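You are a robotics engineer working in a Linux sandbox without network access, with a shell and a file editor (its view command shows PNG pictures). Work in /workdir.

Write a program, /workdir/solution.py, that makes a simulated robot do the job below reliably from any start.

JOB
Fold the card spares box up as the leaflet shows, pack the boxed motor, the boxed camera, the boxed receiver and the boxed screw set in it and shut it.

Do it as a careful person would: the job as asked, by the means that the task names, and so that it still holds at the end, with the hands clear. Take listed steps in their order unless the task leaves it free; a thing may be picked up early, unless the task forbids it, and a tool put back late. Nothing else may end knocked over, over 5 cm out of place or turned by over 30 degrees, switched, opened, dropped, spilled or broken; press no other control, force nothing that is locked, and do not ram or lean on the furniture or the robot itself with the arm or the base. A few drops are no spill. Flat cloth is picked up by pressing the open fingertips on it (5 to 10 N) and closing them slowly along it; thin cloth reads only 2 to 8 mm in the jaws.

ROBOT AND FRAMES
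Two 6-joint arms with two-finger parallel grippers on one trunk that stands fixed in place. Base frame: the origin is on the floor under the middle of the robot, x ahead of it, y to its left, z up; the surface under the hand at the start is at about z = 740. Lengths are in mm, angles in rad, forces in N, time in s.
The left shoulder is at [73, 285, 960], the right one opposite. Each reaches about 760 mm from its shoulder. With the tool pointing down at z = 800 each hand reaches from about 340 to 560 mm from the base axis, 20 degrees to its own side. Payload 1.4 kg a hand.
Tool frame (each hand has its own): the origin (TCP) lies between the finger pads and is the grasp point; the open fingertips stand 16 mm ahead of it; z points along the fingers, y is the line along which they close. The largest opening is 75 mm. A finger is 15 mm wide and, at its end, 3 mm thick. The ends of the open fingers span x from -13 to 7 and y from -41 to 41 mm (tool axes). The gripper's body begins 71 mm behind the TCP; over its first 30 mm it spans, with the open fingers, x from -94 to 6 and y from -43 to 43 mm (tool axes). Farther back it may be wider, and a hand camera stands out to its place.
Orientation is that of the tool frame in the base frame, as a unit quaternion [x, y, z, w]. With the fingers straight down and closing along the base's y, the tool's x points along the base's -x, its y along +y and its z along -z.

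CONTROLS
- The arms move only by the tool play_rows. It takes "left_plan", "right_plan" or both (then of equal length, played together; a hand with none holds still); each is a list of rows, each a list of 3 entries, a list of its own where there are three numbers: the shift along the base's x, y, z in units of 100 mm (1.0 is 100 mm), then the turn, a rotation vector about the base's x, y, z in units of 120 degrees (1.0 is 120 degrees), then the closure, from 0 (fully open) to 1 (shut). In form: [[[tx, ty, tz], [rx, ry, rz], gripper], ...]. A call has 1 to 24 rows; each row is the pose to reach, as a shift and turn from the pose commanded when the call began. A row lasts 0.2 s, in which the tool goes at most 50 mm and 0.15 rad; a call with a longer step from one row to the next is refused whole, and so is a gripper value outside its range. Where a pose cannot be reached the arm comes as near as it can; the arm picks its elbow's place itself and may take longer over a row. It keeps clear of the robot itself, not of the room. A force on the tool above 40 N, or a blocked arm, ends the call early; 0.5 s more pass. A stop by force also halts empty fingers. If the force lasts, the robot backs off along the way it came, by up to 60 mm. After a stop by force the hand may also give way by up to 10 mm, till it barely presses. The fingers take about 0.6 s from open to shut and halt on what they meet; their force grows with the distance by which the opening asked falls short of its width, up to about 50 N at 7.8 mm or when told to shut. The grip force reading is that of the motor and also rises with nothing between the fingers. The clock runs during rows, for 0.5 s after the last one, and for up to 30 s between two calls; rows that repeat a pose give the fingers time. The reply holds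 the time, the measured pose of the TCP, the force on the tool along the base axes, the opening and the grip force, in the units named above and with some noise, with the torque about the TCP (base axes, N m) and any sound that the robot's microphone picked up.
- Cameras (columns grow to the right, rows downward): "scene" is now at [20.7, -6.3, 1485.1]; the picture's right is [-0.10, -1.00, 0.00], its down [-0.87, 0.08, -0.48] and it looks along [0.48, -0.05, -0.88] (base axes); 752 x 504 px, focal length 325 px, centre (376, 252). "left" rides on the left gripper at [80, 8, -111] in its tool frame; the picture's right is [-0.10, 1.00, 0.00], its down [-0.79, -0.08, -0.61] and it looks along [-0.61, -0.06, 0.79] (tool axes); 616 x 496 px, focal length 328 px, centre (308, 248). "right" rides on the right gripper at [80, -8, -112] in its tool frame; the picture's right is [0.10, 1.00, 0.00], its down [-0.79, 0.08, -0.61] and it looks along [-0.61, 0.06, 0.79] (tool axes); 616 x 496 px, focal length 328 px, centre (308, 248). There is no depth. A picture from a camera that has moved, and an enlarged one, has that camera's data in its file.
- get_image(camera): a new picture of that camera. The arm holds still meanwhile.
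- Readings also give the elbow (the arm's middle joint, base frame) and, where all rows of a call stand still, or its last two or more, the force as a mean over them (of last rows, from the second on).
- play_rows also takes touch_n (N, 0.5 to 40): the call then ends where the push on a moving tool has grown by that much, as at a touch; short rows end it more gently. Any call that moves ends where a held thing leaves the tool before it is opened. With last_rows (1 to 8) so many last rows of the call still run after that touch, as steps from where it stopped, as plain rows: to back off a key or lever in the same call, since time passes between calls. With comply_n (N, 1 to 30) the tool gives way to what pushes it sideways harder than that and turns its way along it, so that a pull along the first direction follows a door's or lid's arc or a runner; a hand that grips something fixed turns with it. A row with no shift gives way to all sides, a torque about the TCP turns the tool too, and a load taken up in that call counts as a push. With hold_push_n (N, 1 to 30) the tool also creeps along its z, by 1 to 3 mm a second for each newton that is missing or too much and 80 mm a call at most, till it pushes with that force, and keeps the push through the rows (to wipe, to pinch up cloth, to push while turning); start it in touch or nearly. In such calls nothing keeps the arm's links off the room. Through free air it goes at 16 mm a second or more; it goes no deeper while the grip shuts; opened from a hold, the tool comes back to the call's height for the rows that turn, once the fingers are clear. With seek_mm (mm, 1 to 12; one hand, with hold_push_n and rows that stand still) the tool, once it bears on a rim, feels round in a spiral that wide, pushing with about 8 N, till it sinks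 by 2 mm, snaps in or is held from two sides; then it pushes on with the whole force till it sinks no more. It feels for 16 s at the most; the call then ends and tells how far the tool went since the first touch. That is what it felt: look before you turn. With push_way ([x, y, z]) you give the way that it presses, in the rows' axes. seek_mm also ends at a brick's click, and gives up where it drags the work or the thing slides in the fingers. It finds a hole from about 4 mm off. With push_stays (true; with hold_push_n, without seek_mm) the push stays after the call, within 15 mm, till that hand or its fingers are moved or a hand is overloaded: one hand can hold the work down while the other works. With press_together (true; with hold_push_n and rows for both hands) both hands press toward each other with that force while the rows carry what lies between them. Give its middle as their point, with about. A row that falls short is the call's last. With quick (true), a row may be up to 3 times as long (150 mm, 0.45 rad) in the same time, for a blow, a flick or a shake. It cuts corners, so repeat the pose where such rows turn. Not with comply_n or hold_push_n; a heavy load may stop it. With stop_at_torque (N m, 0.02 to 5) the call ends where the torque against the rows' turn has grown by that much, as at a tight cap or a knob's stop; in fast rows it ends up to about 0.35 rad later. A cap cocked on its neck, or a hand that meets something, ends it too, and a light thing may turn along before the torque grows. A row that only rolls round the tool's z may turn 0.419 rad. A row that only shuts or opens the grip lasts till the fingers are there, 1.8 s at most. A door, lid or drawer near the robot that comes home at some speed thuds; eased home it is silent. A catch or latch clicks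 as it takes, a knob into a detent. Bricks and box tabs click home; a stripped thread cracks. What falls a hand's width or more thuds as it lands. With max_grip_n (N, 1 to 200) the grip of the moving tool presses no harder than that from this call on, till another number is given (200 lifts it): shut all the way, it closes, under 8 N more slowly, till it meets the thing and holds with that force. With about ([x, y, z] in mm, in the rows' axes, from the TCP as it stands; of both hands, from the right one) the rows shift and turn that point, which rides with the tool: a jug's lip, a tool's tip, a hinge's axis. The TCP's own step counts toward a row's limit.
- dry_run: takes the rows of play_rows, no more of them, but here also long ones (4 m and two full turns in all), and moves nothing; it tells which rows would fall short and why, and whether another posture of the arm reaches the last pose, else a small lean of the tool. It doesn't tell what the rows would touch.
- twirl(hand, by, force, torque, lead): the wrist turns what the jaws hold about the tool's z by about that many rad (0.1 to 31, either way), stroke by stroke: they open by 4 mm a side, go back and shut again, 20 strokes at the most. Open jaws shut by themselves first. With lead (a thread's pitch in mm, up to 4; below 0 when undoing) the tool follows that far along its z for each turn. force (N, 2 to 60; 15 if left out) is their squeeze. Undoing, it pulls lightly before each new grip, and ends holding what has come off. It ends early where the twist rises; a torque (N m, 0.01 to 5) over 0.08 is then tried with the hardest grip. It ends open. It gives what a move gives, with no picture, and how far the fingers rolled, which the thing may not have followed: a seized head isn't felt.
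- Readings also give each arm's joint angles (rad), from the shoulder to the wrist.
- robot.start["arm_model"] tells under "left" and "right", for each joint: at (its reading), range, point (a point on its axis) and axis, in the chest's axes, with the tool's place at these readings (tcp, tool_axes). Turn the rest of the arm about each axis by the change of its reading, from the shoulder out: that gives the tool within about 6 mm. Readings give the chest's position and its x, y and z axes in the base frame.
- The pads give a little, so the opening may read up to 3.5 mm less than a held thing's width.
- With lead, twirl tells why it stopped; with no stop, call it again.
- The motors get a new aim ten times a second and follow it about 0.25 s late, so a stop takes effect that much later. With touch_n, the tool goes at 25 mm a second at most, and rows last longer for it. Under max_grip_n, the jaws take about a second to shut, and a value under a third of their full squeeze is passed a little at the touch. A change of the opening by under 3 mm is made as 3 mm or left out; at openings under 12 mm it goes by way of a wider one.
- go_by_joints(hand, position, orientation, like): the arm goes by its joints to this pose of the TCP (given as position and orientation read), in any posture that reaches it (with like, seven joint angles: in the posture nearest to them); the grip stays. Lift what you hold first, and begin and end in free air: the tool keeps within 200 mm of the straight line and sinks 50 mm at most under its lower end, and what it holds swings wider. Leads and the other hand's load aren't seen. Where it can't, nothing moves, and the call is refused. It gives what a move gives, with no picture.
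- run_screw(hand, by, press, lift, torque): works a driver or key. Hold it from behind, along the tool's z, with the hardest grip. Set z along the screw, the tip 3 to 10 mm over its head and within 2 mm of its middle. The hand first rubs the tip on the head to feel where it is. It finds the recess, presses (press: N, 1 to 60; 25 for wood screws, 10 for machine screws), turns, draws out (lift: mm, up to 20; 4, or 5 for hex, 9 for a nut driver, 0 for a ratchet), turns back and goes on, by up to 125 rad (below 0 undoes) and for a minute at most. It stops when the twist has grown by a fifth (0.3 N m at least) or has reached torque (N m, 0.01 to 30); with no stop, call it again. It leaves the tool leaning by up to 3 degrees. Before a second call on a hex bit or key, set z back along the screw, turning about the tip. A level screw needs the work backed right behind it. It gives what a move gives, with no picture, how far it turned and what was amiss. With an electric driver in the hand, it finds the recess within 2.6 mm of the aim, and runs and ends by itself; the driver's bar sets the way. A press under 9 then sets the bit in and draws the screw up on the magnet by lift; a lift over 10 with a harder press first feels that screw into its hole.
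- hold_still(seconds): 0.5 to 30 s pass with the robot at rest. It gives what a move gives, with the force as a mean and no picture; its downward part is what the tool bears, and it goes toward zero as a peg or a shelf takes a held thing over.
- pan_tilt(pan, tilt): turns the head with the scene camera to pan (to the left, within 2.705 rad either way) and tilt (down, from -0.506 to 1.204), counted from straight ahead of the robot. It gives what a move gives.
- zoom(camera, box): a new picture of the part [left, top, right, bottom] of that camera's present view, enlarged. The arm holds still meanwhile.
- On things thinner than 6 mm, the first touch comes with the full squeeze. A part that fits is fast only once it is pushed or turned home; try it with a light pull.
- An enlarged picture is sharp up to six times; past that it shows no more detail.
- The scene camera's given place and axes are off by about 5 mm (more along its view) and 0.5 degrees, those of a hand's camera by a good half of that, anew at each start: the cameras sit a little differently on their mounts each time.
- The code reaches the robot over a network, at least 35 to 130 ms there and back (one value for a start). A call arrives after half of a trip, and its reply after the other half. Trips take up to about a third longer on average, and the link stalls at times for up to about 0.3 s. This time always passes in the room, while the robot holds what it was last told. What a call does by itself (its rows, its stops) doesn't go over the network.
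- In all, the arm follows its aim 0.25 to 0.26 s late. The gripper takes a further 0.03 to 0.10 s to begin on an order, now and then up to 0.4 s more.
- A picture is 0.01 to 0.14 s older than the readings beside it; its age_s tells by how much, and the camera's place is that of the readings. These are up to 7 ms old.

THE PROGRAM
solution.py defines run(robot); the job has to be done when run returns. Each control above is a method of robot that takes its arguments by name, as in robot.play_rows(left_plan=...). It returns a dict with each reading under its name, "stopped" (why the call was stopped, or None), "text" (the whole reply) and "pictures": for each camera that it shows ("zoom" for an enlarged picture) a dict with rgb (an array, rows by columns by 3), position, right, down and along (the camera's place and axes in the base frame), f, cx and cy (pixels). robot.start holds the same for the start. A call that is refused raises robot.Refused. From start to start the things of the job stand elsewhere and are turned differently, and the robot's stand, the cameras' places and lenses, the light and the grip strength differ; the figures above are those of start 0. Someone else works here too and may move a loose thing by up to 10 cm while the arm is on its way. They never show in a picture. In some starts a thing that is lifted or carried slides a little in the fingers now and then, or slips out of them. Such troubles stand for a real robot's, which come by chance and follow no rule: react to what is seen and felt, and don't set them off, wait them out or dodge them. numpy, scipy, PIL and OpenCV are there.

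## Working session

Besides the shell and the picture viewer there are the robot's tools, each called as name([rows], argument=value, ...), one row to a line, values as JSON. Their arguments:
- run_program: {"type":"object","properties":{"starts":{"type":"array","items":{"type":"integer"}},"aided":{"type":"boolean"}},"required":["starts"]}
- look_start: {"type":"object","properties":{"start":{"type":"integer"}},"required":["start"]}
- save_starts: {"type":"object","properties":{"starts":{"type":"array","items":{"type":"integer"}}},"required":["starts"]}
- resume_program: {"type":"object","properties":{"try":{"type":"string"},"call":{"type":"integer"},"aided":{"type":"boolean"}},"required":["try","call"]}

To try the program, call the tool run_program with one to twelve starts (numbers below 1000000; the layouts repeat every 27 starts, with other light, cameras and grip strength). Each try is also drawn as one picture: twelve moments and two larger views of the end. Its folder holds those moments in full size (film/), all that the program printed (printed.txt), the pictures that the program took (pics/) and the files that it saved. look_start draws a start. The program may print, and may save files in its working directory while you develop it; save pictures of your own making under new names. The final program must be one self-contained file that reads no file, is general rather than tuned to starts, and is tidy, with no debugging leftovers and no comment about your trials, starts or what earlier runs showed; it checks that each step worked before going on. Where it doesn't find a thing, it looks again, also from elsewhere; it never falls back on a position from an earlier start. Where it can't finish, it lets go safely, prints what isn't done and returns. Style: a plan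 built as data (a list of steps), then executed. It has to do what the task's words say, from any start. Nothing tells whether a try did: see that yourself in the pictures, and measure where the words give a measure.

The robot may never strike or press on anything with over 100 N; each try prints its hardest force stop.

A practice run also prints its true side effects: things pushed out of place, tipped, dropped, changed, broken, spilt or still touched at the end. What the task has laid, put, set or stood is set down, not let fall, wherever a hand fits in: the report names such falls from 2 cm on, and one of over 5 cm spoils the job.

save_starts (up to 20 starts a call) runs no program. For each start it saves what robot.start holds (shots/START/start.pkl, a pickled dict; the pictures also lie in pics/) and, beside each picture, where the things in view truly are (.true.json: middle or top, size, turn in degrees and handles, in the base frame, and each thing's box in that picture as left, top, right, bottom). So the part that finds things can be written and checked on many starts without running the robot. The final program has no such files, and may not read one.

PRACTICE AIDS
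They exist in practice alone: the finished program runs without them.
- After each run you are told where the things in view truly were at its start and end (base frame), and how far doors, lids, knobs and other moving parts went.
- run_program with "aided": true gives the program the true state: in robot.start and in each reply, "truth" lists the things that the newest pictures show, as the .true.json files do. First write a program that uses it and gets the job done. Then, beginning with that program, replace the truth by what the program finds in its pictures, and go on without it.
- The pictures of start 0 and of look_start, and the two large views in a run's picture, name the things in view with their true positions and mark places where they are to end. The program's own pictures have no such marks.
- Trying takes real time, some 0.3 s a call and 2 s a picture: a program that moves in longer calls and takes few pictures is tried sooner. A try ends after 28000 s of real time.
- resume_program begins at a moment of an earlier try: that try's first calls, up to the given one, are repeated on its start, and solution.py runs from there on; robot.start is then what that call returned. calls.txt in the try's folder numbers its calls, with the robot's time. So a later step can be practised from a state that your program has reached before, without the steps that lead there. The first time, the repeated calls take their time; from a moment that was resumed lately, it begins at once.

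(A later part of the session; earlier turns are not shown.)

```bash
cd /workdir; ls; ls runs | tail -20; wc -l src/*.py dev/*.py
```

```text
dev
keep
pics
runs
shots
solution.py
src
start0
040_start1
041_start1
042_start1
043_start1
044_start1
045_start1
046_start1
047_start1
048_start1
049_start1
050_start1
051_start1
052_start1
053_start1
054_start0
054_start10
054_start2
054_start20
054_start21
054_start23
    65 src/10_math.py
   268 src/20_arm.py
    80 src/25_box.py
   158 src/30_vision.py
    94 src/40_calib.py
   351 src/50_fold.py
   238 src/55_lid.py
    53 dev/a1.py
    26 dev/a2.py
    27 dev/a3.py
    16 dev/a4.py
    15 dev/a5.py
    10 dev/a6.py
    57 dev/dbg.py
    14 dev/e1.py
    33 dev/e2.py
    11 dev/e3.py
    18 dev/e4.py
    20 dev/kin.py
   117 dev/lib.py
    21 dev/m.py
    26 dev/off.py
    29 dev/p.py
    59 dev/plan.py
   103 dev/smoke.py
    42 dev/util.py
    53 dev/x.py
  2004 total
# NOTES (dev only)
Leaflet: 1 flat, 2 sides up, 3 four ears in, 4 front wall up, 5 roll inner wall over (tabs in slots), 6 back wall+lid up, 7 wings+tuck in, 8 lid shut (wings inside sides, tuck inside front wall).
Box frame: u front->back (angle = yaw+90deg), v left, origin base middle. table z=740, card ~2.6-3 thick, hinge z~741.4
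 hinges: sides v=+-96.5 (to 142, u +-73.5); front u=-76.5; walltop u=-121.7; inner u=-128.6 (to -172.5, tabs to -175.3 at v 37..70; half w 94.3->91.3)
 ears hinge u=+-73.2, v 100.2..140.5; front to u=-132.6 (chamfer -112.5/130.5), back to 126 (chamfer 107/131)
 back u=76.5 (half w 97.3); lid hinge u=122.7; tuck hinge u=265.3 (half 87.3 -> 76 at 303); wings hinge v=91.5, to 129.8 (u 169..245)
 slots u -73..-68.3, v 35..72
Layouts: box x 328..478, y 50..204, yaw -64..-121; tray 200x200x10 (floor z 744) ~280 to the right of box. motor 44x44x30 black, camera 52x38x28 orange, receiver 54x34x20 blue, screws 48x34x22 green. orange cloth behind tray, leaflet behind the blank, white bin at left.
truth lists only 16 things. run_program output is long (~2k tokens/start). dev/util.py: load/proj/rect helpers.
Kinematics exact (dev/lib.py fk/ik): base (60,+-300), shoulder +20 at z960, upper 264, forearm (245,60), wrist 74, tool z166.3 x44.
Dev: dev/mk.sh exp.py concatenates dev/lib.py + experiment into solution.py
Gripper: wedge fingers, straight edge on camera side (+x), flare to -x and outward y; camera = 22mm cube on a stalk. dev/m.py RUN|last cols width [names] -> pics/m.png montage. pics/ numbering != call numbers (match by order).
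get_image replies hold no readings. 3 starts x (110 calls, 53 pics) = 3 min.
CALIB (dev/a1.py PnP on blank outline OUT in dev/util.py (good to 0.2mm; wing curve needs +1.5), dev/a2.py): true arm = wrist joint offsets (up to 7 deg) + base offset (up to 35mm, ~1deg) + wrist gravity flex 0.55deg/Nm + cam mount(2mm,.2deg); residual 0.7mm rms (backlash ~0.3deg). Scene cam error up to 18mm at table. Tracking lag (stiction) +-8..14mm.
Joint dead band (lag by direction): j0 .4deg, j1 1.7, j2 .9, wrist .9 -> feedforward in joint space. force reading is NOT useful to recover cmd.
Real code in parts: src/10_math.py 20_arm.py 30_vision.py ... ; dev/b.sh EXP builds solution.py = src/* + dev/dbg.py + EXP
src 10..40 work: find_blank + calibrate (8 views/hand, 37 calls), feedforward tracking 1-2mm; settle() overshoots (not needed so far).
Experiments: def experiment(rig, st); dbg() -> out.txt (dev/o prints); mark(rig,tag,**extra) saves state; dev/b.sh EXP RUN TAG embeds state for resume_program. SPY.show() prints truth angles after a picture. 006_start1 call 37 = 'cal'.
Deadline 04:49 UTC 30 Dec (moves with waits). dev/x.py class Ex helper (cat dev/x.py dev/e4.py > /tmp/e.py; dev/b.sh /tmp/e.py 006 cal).
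PHYSICS: flap lifted by friction with UPRIGHT finger (tilt 0 or -10), pressed 10mm beyond edge (~4N); tilt>=8deg outward rides over. Tip on card reads w=3.6, on table 0.7. Hold-down cmd w=-12 gives 8N. Wrist is soft (~0.5N/mm). White tub at left: left forearm hits it at 65deg outward tilt.
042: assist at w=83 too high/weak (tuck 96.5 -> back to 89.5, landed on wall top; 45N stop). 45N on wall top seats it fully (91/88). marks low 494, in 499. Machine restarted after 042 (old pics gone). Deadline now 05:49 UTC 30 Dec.
043: passive shoehorn (R tip inside wall, lean 24) gets tuck(90) in (sticks a while), lid 92, NO click, springs open => no latch; hold must come from tuck spring (set ~55, max ~108) (+friction). Wing rear edges on ears hold B. Don't pre-bend lid crease (B must rise first). Replay of 470 calls takes ~20 min real.
PLAN C: tuck prefold only 108; close: L hook to total 148, R fingertip on tuck face r24, L moves to rear edge (r17) presses 12N, R pushes tuck to 103 + down (position feedback), R presses home, hold 20 s.
044 (keep/044_start1): new poses for tuck(108 -> set 56)/wings/pack all WORK (R forearm leant on something 15N at call 352, L approach to right wing). Hook closing with tuck 56 FAILED: L finger ended on top of the tuck, B stayed ~70, wings jammed on ears. marks: open 418, packed 470. Resume 311 + 213 calls took 26 min.
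045: pin at lid's left edge (as raise_lid) gets B=90/lid 21 fine; after R lets go at 110 the box SLIDES (3.3N push at s=90). -> R keeps hold till 148 with grasp at right end (v-70, lean 58, w38). 044@470 cached. replay 470 calls ~10 min.
046: R (v-68, lean57, w37) flare corner (x=-94 at 72mm) meets tuck at total ~130 -> let go at 121; pin at s=128. Thumb at total 132 bent tuck to 86+ and slipped (lid not low enough). cached resume of 56 calls = 4 min.
047: pin s=128 + R lets go at 120 + to 148 + thumb hand-over WORK. L backing at s=17,12N closed the lid by itself (lid spring only ~160) -> backing at s=8, 10N.
048: FIRST COMPLETE BOX, lid STAYS SHUT (lid 95.3, B~87, tuck 84; pressed too far -> aim total 180). Box slid 26mm while L went 120->148 alone (lid only 42) but thumb from total 132 worked. src saved in keep/src_048.
049: new roll (L cam +Y lean 33) is smooth, top goes to 97 first; squeeze with max_grip 12 at w20 stalls at inner=60 (tab on floor) -> harder, lower. firm_ear to 13mm -> set 90-93.
050: 26N squeeze also stalls (tab jam). 051: full squeeze passes; tabs do NOT drop in by themselves (crease friction). 052: full squeeze + R press on top + L opens -> click click, top 91 (but R nearly slid off). Idea: after clamp, LEAN hand AWAY shears inner wall down.
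053: clamp then lean away (cmd 20, real 11, 14N down) -> click click, top 80.4 single-handed (box slid 46mm: add push -u 7N). Plan: seat wall top by final press at end of job.
"out of reach" row ENDS the call (remaining rows not played). Next: whole aided pipeline dev/p.py on several layouts -> pictures for tracker.
```

```bash
cd /workdir; cat src/10_math.py src/20_arm.py src/25_box.py
```

```text
import re

import cv2
import numpy as np
from scipy.ndimage import map_coordinates
from scipy.optimize import least_squares
from scipy.spatial.transform import Rotation

# ---------------------------------------------------------------- geometry

X, Y, Z = np.eye(3)
rad, deg = np.radians, np.degrees
TABLE = 740.0


class Failed(Exception):
    """A step could not be done."""


class Stopped(Failed):
    """The robot ended a move early."""


def vec(*values):
    return np.array(values, float)


def norm(v):
    return float(np.linalg.norm(v))


def unit(v):
    return np.asarray(v, float) / max(norm(v), 1e-9)


def expm(v):
    return cv2.Rodrigues(np.asarray(v, float))[0]


def logm(R):
    return Rotation.from_matrix(R).as_rotvec()


def rx(a):
    return expm(X * a)


def ry(a):
    return expm(Y * a)


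def rz(a):
    return expm(Z * a)


def frame(z, x):
    """Tool orientation with the fingers along z and the camera side toward x."""
    z = unit(z)
    x = unit(np.asarray(x, float) - z * np.dot(x, z))
    return np.column_stack([x, np.cross(z, x), z])


DOWN = frame(-Z, -X)


# ---------------------------------------------------------------- arms

HANDS = ("left", "right")
SIDE = {"left": 1.0, "right": -1.0}
OTHER = {"left": "right", "right": "left"}
JOINT_LOW = vec(-2.583, -1.536, 0.42, -1.536, 0.035, -2.059)
JOINT_HIGH = vec(3.019, 2.059, 3.054, 1.536, 3.107, 2.059)
TOOL_AT_ZERO = np.array([[0.0, 0, 1], [0, 1, 0], [-1, 0, 0]])
WRIST_TO_TCP = vec(44, 0, 166.3)
TCP_TO_TIP = vec(0, 0, 16)
FULL_OPENING = 75.0
JOINT_GIVE = 1e-3 / vec(80, 80, 80, 12, 12, 10)
WRIST_FLEX = vec(0, 0, 0, 0.11, 0.11, 0)
NO_PUSH = np.zeros(3)


def chain(hand, q):
    """TCP position and orientation, and each joint's point and axis."""
    s = -SIDE[hand]
    base = vec(60, 300 * SIDE[hand], 960)
    R0 = rz(s * q[0])
    R1 = R0 @ ry(q[1])
    R2 = R1 @ ry(q[2] - np.pi / 2)
    R3 = R2 @ ry(q[3])
    R4 = R3 @ rz(-s * (q[4] - np.pi / 2))
    R = R4 @ rx(s * q[5]) @ TOOL_AT_ZERO
    shoulder = base + 20 * R0[:, 0]
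    elbow = shoulder + 264 * R1[:, 2]
    forearm = elbow + R2 @ vec(245, 0, 60)
    wrist = forearm + 74 * R3[:, 0]
    points = np.array([base, shoulder, elbow, forearm, wrist, wrist])
    axes = np.array([s * Z, R0[:, 1], R0[:, 1], R0[:, 1], -s * R3[:, 2], s * R4[:, 0]])
    return wrist + R @ WRIST_TO_TCP, R, points, axes


def inverse(hand, p, R):
    """Joint angles for a TCP pose; beyond reach the elbow comes out straight."""
    s = -SIDE[hand]
    w = p - R @ WRIST_TO_TCP - vec(60, 300 * SIDE[hand], 960)
    yaw = np.arctan2(w[1], w[0])
    M = rz(-yaw) @ R @ TOOL_AT_ZERO.T
    pitch, swing = np.arctan2(-M[2, 0], M[0, 0]), np.arcsin(np.clip(M[1, 0], -1, 1))
    M = rz(-swing) @ ry(-pitch) @ M
    out, up = np.hypot(w[0], w[1]) - 20 - 74 * np.cos(pitch), w[2] + 74 * np.sin(pitch)
    a, b, d = 264.0, np.hypot(245, 60), np.hypot(out, up)
    q1 = np.arctan2(out, up) - np.arccos(np.clip((a * a + d * d - b * b) / (2 * a * d), -1, 1))
    q2 = np.pi - np.arccos(np.clip((a * a + b * b - d * d) / (2 * a * b), -1, 1)) + np.arctan2(60, 245)
    return vec(s * yaw, q1, q2, pitch - q1 - q2 + np.pi / 2, np.pi / 2 - s * swing,
               s * np.arctan2(M[2, 1], M[1, 1]))


def slack(q):
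    """How far the nearest joint is from its end, in rad."""
    return float(np.minimum(q - JOINT_LOW, JOINT_HIGH - q).min())


class Arm:
    """One arm: where its fingertips truly are, and how its joints trail their aim.

    error holds joint offsets (6), base turn (3) and shift (3), camera turn (3)
    and shift (3), and the wrist's droop under its own weight.
    """

    ERROR_MEAN = np.r_[np.zeros(18), rad(0.55)]
    ERROR_SPREAD = np.r_[rad([0.2, 0.5, 0.6, 5, 3, 3]), rad([0.7, 0.7, 1.0]), 25, 15, 6,
                         rad([0.3] * 3), 2.5, 2.5, 3, rad(0.15)]

    def __init__(self, hand, start):
        self.hand = hand
        self.base = vec(60, 300 * SIDE[hand], 900)
        self.error = self.ERROR_MEAN.copy()
        self.read(start)
        p, R = chain(hand, self.q)[:2]
        self.aim = (p, R)
        self.goal, self.strained, self.push = self.q.copy(), self.q.copy(), NO_PUSH
        self.opening = float(start[hand + "_width"])
        self.way, self.astray = np.zeros(6), False
        self.band = rad([0.35, 1.6, 0.85, 0.9, 0.9, 0.9])
        self.bias = np.zeros(6)
        lens = Camera.of(start["pictures"][hand])
        self.mount = (R.T @ (lens.p - p), R.T @ lens.R)

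    def read(self, reply):
        q = np.delete(np.array(reply[self.hand + "_joint angles"], float), 2)
        p, _, points, axes = chain(self.hand, q)
        jacobian = np.cross(axes, p - points).T
        miss = np.array(reply[self.hand + "_position"]) - p
        self.q = q + jacobian.T @ np.linalg.solve(jacobian @ jacobian.T + 1e4 * np.eye(3), miss)
        self.width, self.grip = float(reply[self.hand + "_width"]), float(reply[self.hand + "_finger_force"])
        self.force = np.array(reply[self.hand + "_force"], float)

    def offsets(self, q, error):
        _, R, points, axes = chain(self.hand, q)
        hand_mass = points[4] + 59 * R[:, 2]
        link_mass = (points[3] + points[4]) / 2
        droop = np.zeros(6)
        droop[3] = np.cross(hand_mass - points[3] + 0.45 * (link_mass - points[3]), -Z) @ axes[3]
        droop[4] = np.cross(hand_mass - points[4], -Z) @ axes[4]
        return error[:6] + error[18] * 0.00981 * droop

    def pose(self, q=None, error=None):
        """True pose of the point midway between the fingertips."""
        q = self.q + WRIST_FLEX * (self.q - self.strained) if q is None else q
        error = self.error if error is None else error
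        p, R = chain(self.hand, q + self.offsets(q, error))[:2]
        lean = expm(error[6:9])
        return self.base + lean @ (p + R @ TCP_TO_TIP - self.base) + error[9:12], lean @ R

    def joints(self, tip, R):
        """Joint readings at which the fingertips truly have this pose."""
        lean = expm(self.error[6:9]).T
        p = self.base + lean @ (tip - R @ TCP_TO_TIP - self.error[9:12] - self.base)
        q = inverse(self.hand, p, lean @ R)
        return q - self.offsets(q, self.error)

    def lens(self, q=None, error=None):
        """True pose of the hand camera."""
        error = self.error if error is None else error
        tip, R = self.pose(q, error)
        return tip + R @ (self.mount[0] + error[15:18] - TCP_TO_TIP), R @ expm(error[12:15]) @ self.mount[1]

    def lead(self, q, push):
        """The aim that draws the joints to q against their friction, the fingertips pushing with that force."""
        self.goal, self.push = q, push
        p, R, points, axes = chain(self.hand, q)
        q = q + JOINT_GIVE * (1 + WRIST_FLEX) * (np.cross(axes, p + R @ TCP_TO_TIP - points) @ push)
        self.way = np.clip(self.way + (q - self.strained) / rad(0.12), -1, 1)
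        self.strained = q
        aim = np.clip(q + self.way * self.band + self.bias, JOINT_LOW - 0.05 * np.eye(6)[2] + 0.02, JOINT_HIGH - 0.02)
        return chain(self.hand, aim)[:2]

    def row(self, p, R, opening):
        """The row that takes the aim to this pose."""
        return [((p - self.aim[0]) / 100).tolist(), (logm(R @ self.aim[1].T) / rad(120)).tolist(),
                float(np.clip(1 - opening / FULL_OPENING, 0, 1))]

    def halt(self):
        """A call was stopped, and the robot has taken the measured pose for its aim."""
        self.aim, self.way, self.push = chain(self.hand, self.q)[:2], np.zeros(6), NO_PUSH
        self.goal = self.strained = self.q.copy()
        self.astray = True

    def learn(self):
        """After a move through free air, adapt to what each joint fell short by."""
        short = np.clip(self.goal - self.q, -rad(1), rad(1)) * (np.abs(self.way) > 0.99)
        self.band = np.clip(self.band + 0.2 * short * self.way, rad(0.1), rad(2.5))
        self.bias += 0.15 * short


class Rig:
    """Both arms and the cameras, in true coordinates."""

    def __init__(self, robot):
        self.robot = robot
        self.arm = {hand: Arm(hand, robot.start) for hand in HANDS}
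        self.scene = Camera.of(robot.start["pictures"]["scene"])
        self.heard = []

    def note(self, reply):
        for arm in self.arm.values():
            arm.read(reply)
        self.heard += re.findall(r"\w+", reply.get("heard") or "")
        return reply

    def send(self, rows, **options):
        """Play rows of (joint angles, opening, push) for one or both hands."""
        aims = {hand: [(*self.arm[hand].lead(q, push), opening, push) for q, opening, push in rows[hand]]
                for hand in rows}
        last = {hand: (*self.arm[hand].aim, self.arm[hand].opening, NO_PUSH) for hand in rows}
        aims = subdivide(last, aims, 49.0, 0.148)
        played, total, misses = 0, len(next(iter(aims.values()))), 0
        while played < total:
            count = min(24, total - played)
            plans = {hand + "_plan": [self.arm[hand].row(*aim[:3]) for aim in aims[hand][played:played + count]]
                     for hand in rows}
            reply = self.note(self.robot.play_rows(**plans, **options))
            short = re.search(r"(\w+) hand out of reach.*?row (\d+)", reply["text"])
            played += int(short.group(2)) if short else count
            for hand in rows:
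                *self.arm[hand].aim, self.arm[hand].opening = aims[hand][played - 1][:3]
            if short:
                self.arm[short.group(1)].astray, misses = True, misses + 1
            if reply["stopped"] or misses > 8:
                for arm in self.arm.values():
                    arm.halt()
                raise Stopped(reply["stopped"] or "a pose was out of reach")

    def wait(self, seconds):
        self.note(self.robot.hold_still(seconds=seconds))

    def recover_aim(self, hand):
        """Rows count from the robot's aim; where that is in doubt, set it outright."""
        arm = self.arm[hand]
        try:
            self.note(self.robot.go_by_joints(hand=hand, position=arm.aim[0].tolist(), like=np.insert(arm.q, 2, 0).tolist(),
                                              orientation=Rotation.from_matrix(arm.aim[1]).as_quat().tolist()))
            arm.astray = False
        except self.robot.Refused:
            pass

    def goal(self, hand):
        arm = self.arm[hand]
        return (*arm.pose(arm.goal), arm.opening, arm.push)

    def move(self, paths, speed=150.0, rest=0, **options):
        """Lead the fingertips through (point, orientation, opening, push); None keeps the value before."""
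        dense = subdivide({hand: self.goal(hand) for hand in paths}, paths, speed * 0.2, min(0.11, speed / 500))
        rows = {hand: [(self.arm[hand].joints(p, R), *more) for p, R, *more in dense[hand]] for hand in paths}
        self.send({hand: r + r[-1:] * rest for hand, r in rows.items()}, **options)

    def travel(self, goals, speed=200.0):
        """Go straight to poses in free air, turning each wrist the way its joints allow."""
        paths = {}
        for hand, (p, R, opening, *_) in goals.items():
            arm = self.arm[hand]
            p0, q0, q1 = self.goal(hand)[0], arm.goal, arm.joints(p, R)
            paths[hand] = [(p0 + t * (p - p0), arm.pose(q0 + t * (q1 - q0))[1], opening)
                           for t in (0.2, 0.4, 0.6, 0.8, 0.94, 0.985, 1)]
        self.move(paths, speed)
        for hand, (p, *_) in goals.items():
            if not self.arm[hand].astray:
                self.arm[hand].learn()
            elif p[2] > TABLE + 150:
                self.recover_aim(hand)

    def make_up(self, hand, most):
        """The push that should take the fingertips the rest of the way to their goal; at most so much more."""
        arm = self.arm[hand]
        p, R, points, axes = chain(hand, arm.goal)
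        levers = np.cross(axes, p + R @ TCP_TO_TIP - points)
        more = 0.7 * np.linalg.solve(levers.T @ (JOINT_GIVE[:, None] * levers), self.goal(hand)[0] - arm.pose()[0])
        return arm.push + more * min(1.0, most / max(norm(more), 1e-9))

    def look(self, hand):
        """A picture of a hand camera, with that camera's true pose."""
        picture = self.robot.get_image(camera=hand)["pictures"][hand]
        return Camera.of(picture).placed(*self.arm[hand].lens())

    def overview(self, points):
        """An enlarged picture of the scene camera that holds these points."""
        height, width = self.scene.rgb.shape[:2]
        pixels = self.scene.project(np.asarray(points, float))
        size = vec(width, height)
        half = size * min(0.5, max(np.max(np.ptp(pixels, axis=0) / size) / 2, 1 / 12))
        middle = np.clip((pixels.min(0) + pixels.max(0)) / 2, half, size - half)
        box = [int(round(v)) for v in np.r_[middle - half, middle + half]]
        picture = self.robot.zoom(camera="scene", box=box)["pictures"]["zoom"]
        return Camera.of(picture).placed(self.scene.p, self.scene.R)


def subdivide(start, paths, shift, turn):
    """Fill in equally long lists of poses so that no step exceeds shift and turn."""
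    dense = {hand: [] for hand in paths}
    for poses in zip(*paths.values()):
        end = {hand: tuple(old if new is None else new for new, old in zip((*pose, NO_PUSH), start[hand]))
               for hand, pose in zip(paths, poses)}
        steps = {hand: (end[hand][0] - start[hand][0], logm(end[hand][1] @ start[hand][1].T),
                        end[hand][3] - start[hand][3]) for hand in paths}
        count = max(1, *(int(np.ceil(max(norm(d) / shift, norm(w) / turn, norm(f) / shift)))
                         for d, w, f in steps.values()))
        for hand, (d, w, f) in steps.items():
            p, R, opening, push = start[hand]
            dense[hand] += [(p + t * d, expm(t * w) @ R, opening + t * (end[hand][2] - opening), push + t * f)
                            for t in np.arange(1, count + 1) / count]
        start = end
    return dense




# ---------------------------------------------------------------- the box
# Box coordinates: u from the front wall toward the lid, v to the left, w up from the table.

CARD = 3.0
HINGE_LEVEL = 1.5


def both_halves(half):
    return half + [(u, -v) for u, v in half[::-1]]


# Panel: (panel that it hangs on, middle of its crease, way out from the crease, outline when flat).
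PANELS = {
    "base": (None, (0, 0), (1, 0), both_halves([(76.5, 96.5), (-76.5, 96.5)])),
    "front wall": ("base", (-76.5, 0), (-1, 0), both_halves([(-76.5, 98.3), (-121.7, 98.3)])),
    "wall top": ("front wall", (-121.7, 0), (-1, 0), both_halves([(-121.7, 94.4), (-128.6, 94.4)])),
    "inner wall": ("wall top", (-128.6, 0), (-1, 0), both_halves(
        [(-128.6, 94.1), (-172.4, 91.4), (-172.4, 71), (-175.4, 69.5), (-175.4, 37.5), (-172.4, 36)])),
    "back wall": ("base", (76.5, 0), (1, 0), both_halves([(122.7, 97.2), (76.5, 97.2)])),
    "lid": ("back wall", (122.7, 0), (1, 0), both_halves([(265.3, 93.2), (122.7, 93.2)])),
    "tuck": ("lid", (265.3, 0), (1, 0), both_halves([(303, 76.3), (265.3, 87.6)])),
}
for _hand, _s in SIDE.items():
    for _name, _parent, (_u, _v), (_du, _dv), _outline in [
        ("side", "base", (0, 96.5), (0, 1), [(73.3, 96.5), (73.3, 142.1), (-73.3, 142.1), (-73.3, 96.5)]),
        ("front ear", _hand + " side", (-73.3, 120), (-1, 0),
         [(-73.3, 100.2), (-73.3, 140.3), (-112.5, 140.3), (-132.7, 130.3), (-132.7, 100.2)]),
        ("back ear", _hand + " side", (73.3, 120), (1, 0),
         [(126.2, 100.2), (126.2, 130.3), (106.5, 140.3), (73.3, 140.3), (73.3, 100.2)]),
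        ("wing", "lid", (207, 91.5), (0, 1), [(260, 91.5), (245, 129.8), (169.3, 129.8), (152, 120.8), (139, 111),
                                             (130, 100), (127.5, 91.5)]),
    ]:
        PANELS[_hand + " " + _name] = (_parent, (_u, _s * _v), (_du, _s * _dv),
                                      [(u, _s * v) for u, v in _outline][::int(_s)])


class Box:
    """Where the box lies, and by how many degrees each crease is folded."""

    def __init__(self, middle, heading, folds=None, pitch=0.0):
        self.middle, self.heading, self.pitch = np.array(middle, float), heading, pitch
        self.folds = dict(folds or dict.fromkeys(PANELS, 0.0))
        self.R = rz(heading)

    def folded(self, panel, angle):
        return Box(self.middle, self.heading, {**self.folds, panel: angle}, self.pitch)

    def moved(self, middle, heading):
        return Box(middle, heading, self.folds, self.pitch)

    def pitched(self, angle):
        """The box tipped forward over the foot of its front wall."""
        return Box(self.middle, self.heading, self.folds, angle)

    def placing(self, panel):
        """Turn and shift that take a panel's flat coordinates to where it is."""
        parent, crease, out, _ = PANELS[panel]
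        if parent is None:
            R, foot = self.R @ ry(-rad(self.pitch)), vec(-78, 0, 0)
            return R, vec(*self.middle, TABLE) + self.R @ foot - R @ foot
        R, p = self.placing(parent)
        turn, pivot = expm(np.cross(vec(*out, 0), Z) * rad(self.folds[panel])), vec(*crease, HINGE_LEVEL)
        return R @ turn, p + R @ (pivot - turn @ pivot)

    def at(self, u, v, w, panel="base"):
        R, p = self.placing(panel)
        return p + R @ vec(u, v, w)

    def crease(self, panel):
        """A panel's own frame: its crease's middle, the way out, the crease's axis, and its inner face's normal."""
        R, p = self.placing(panel)
        out = vec(*PANELS[panel][2], 0)
        return p + R @ vec(*PANELS[panel][1], HINGE_LEVEL), R @ out, R @ np.cross(out, Z), R[:, 2]

    def pinch(self, panel, along, radius, skew, side):
        """Pose of fingers that hold a panel by its faces; skew leans the hand along the crease."""
        middle, out, axis, _ = self.crease(panel)
        return middle + along * axis + radius * out, frame(-np.cos(rad(skew)) * out - np.sin(rad(skew)) * axis, side * axis)
```

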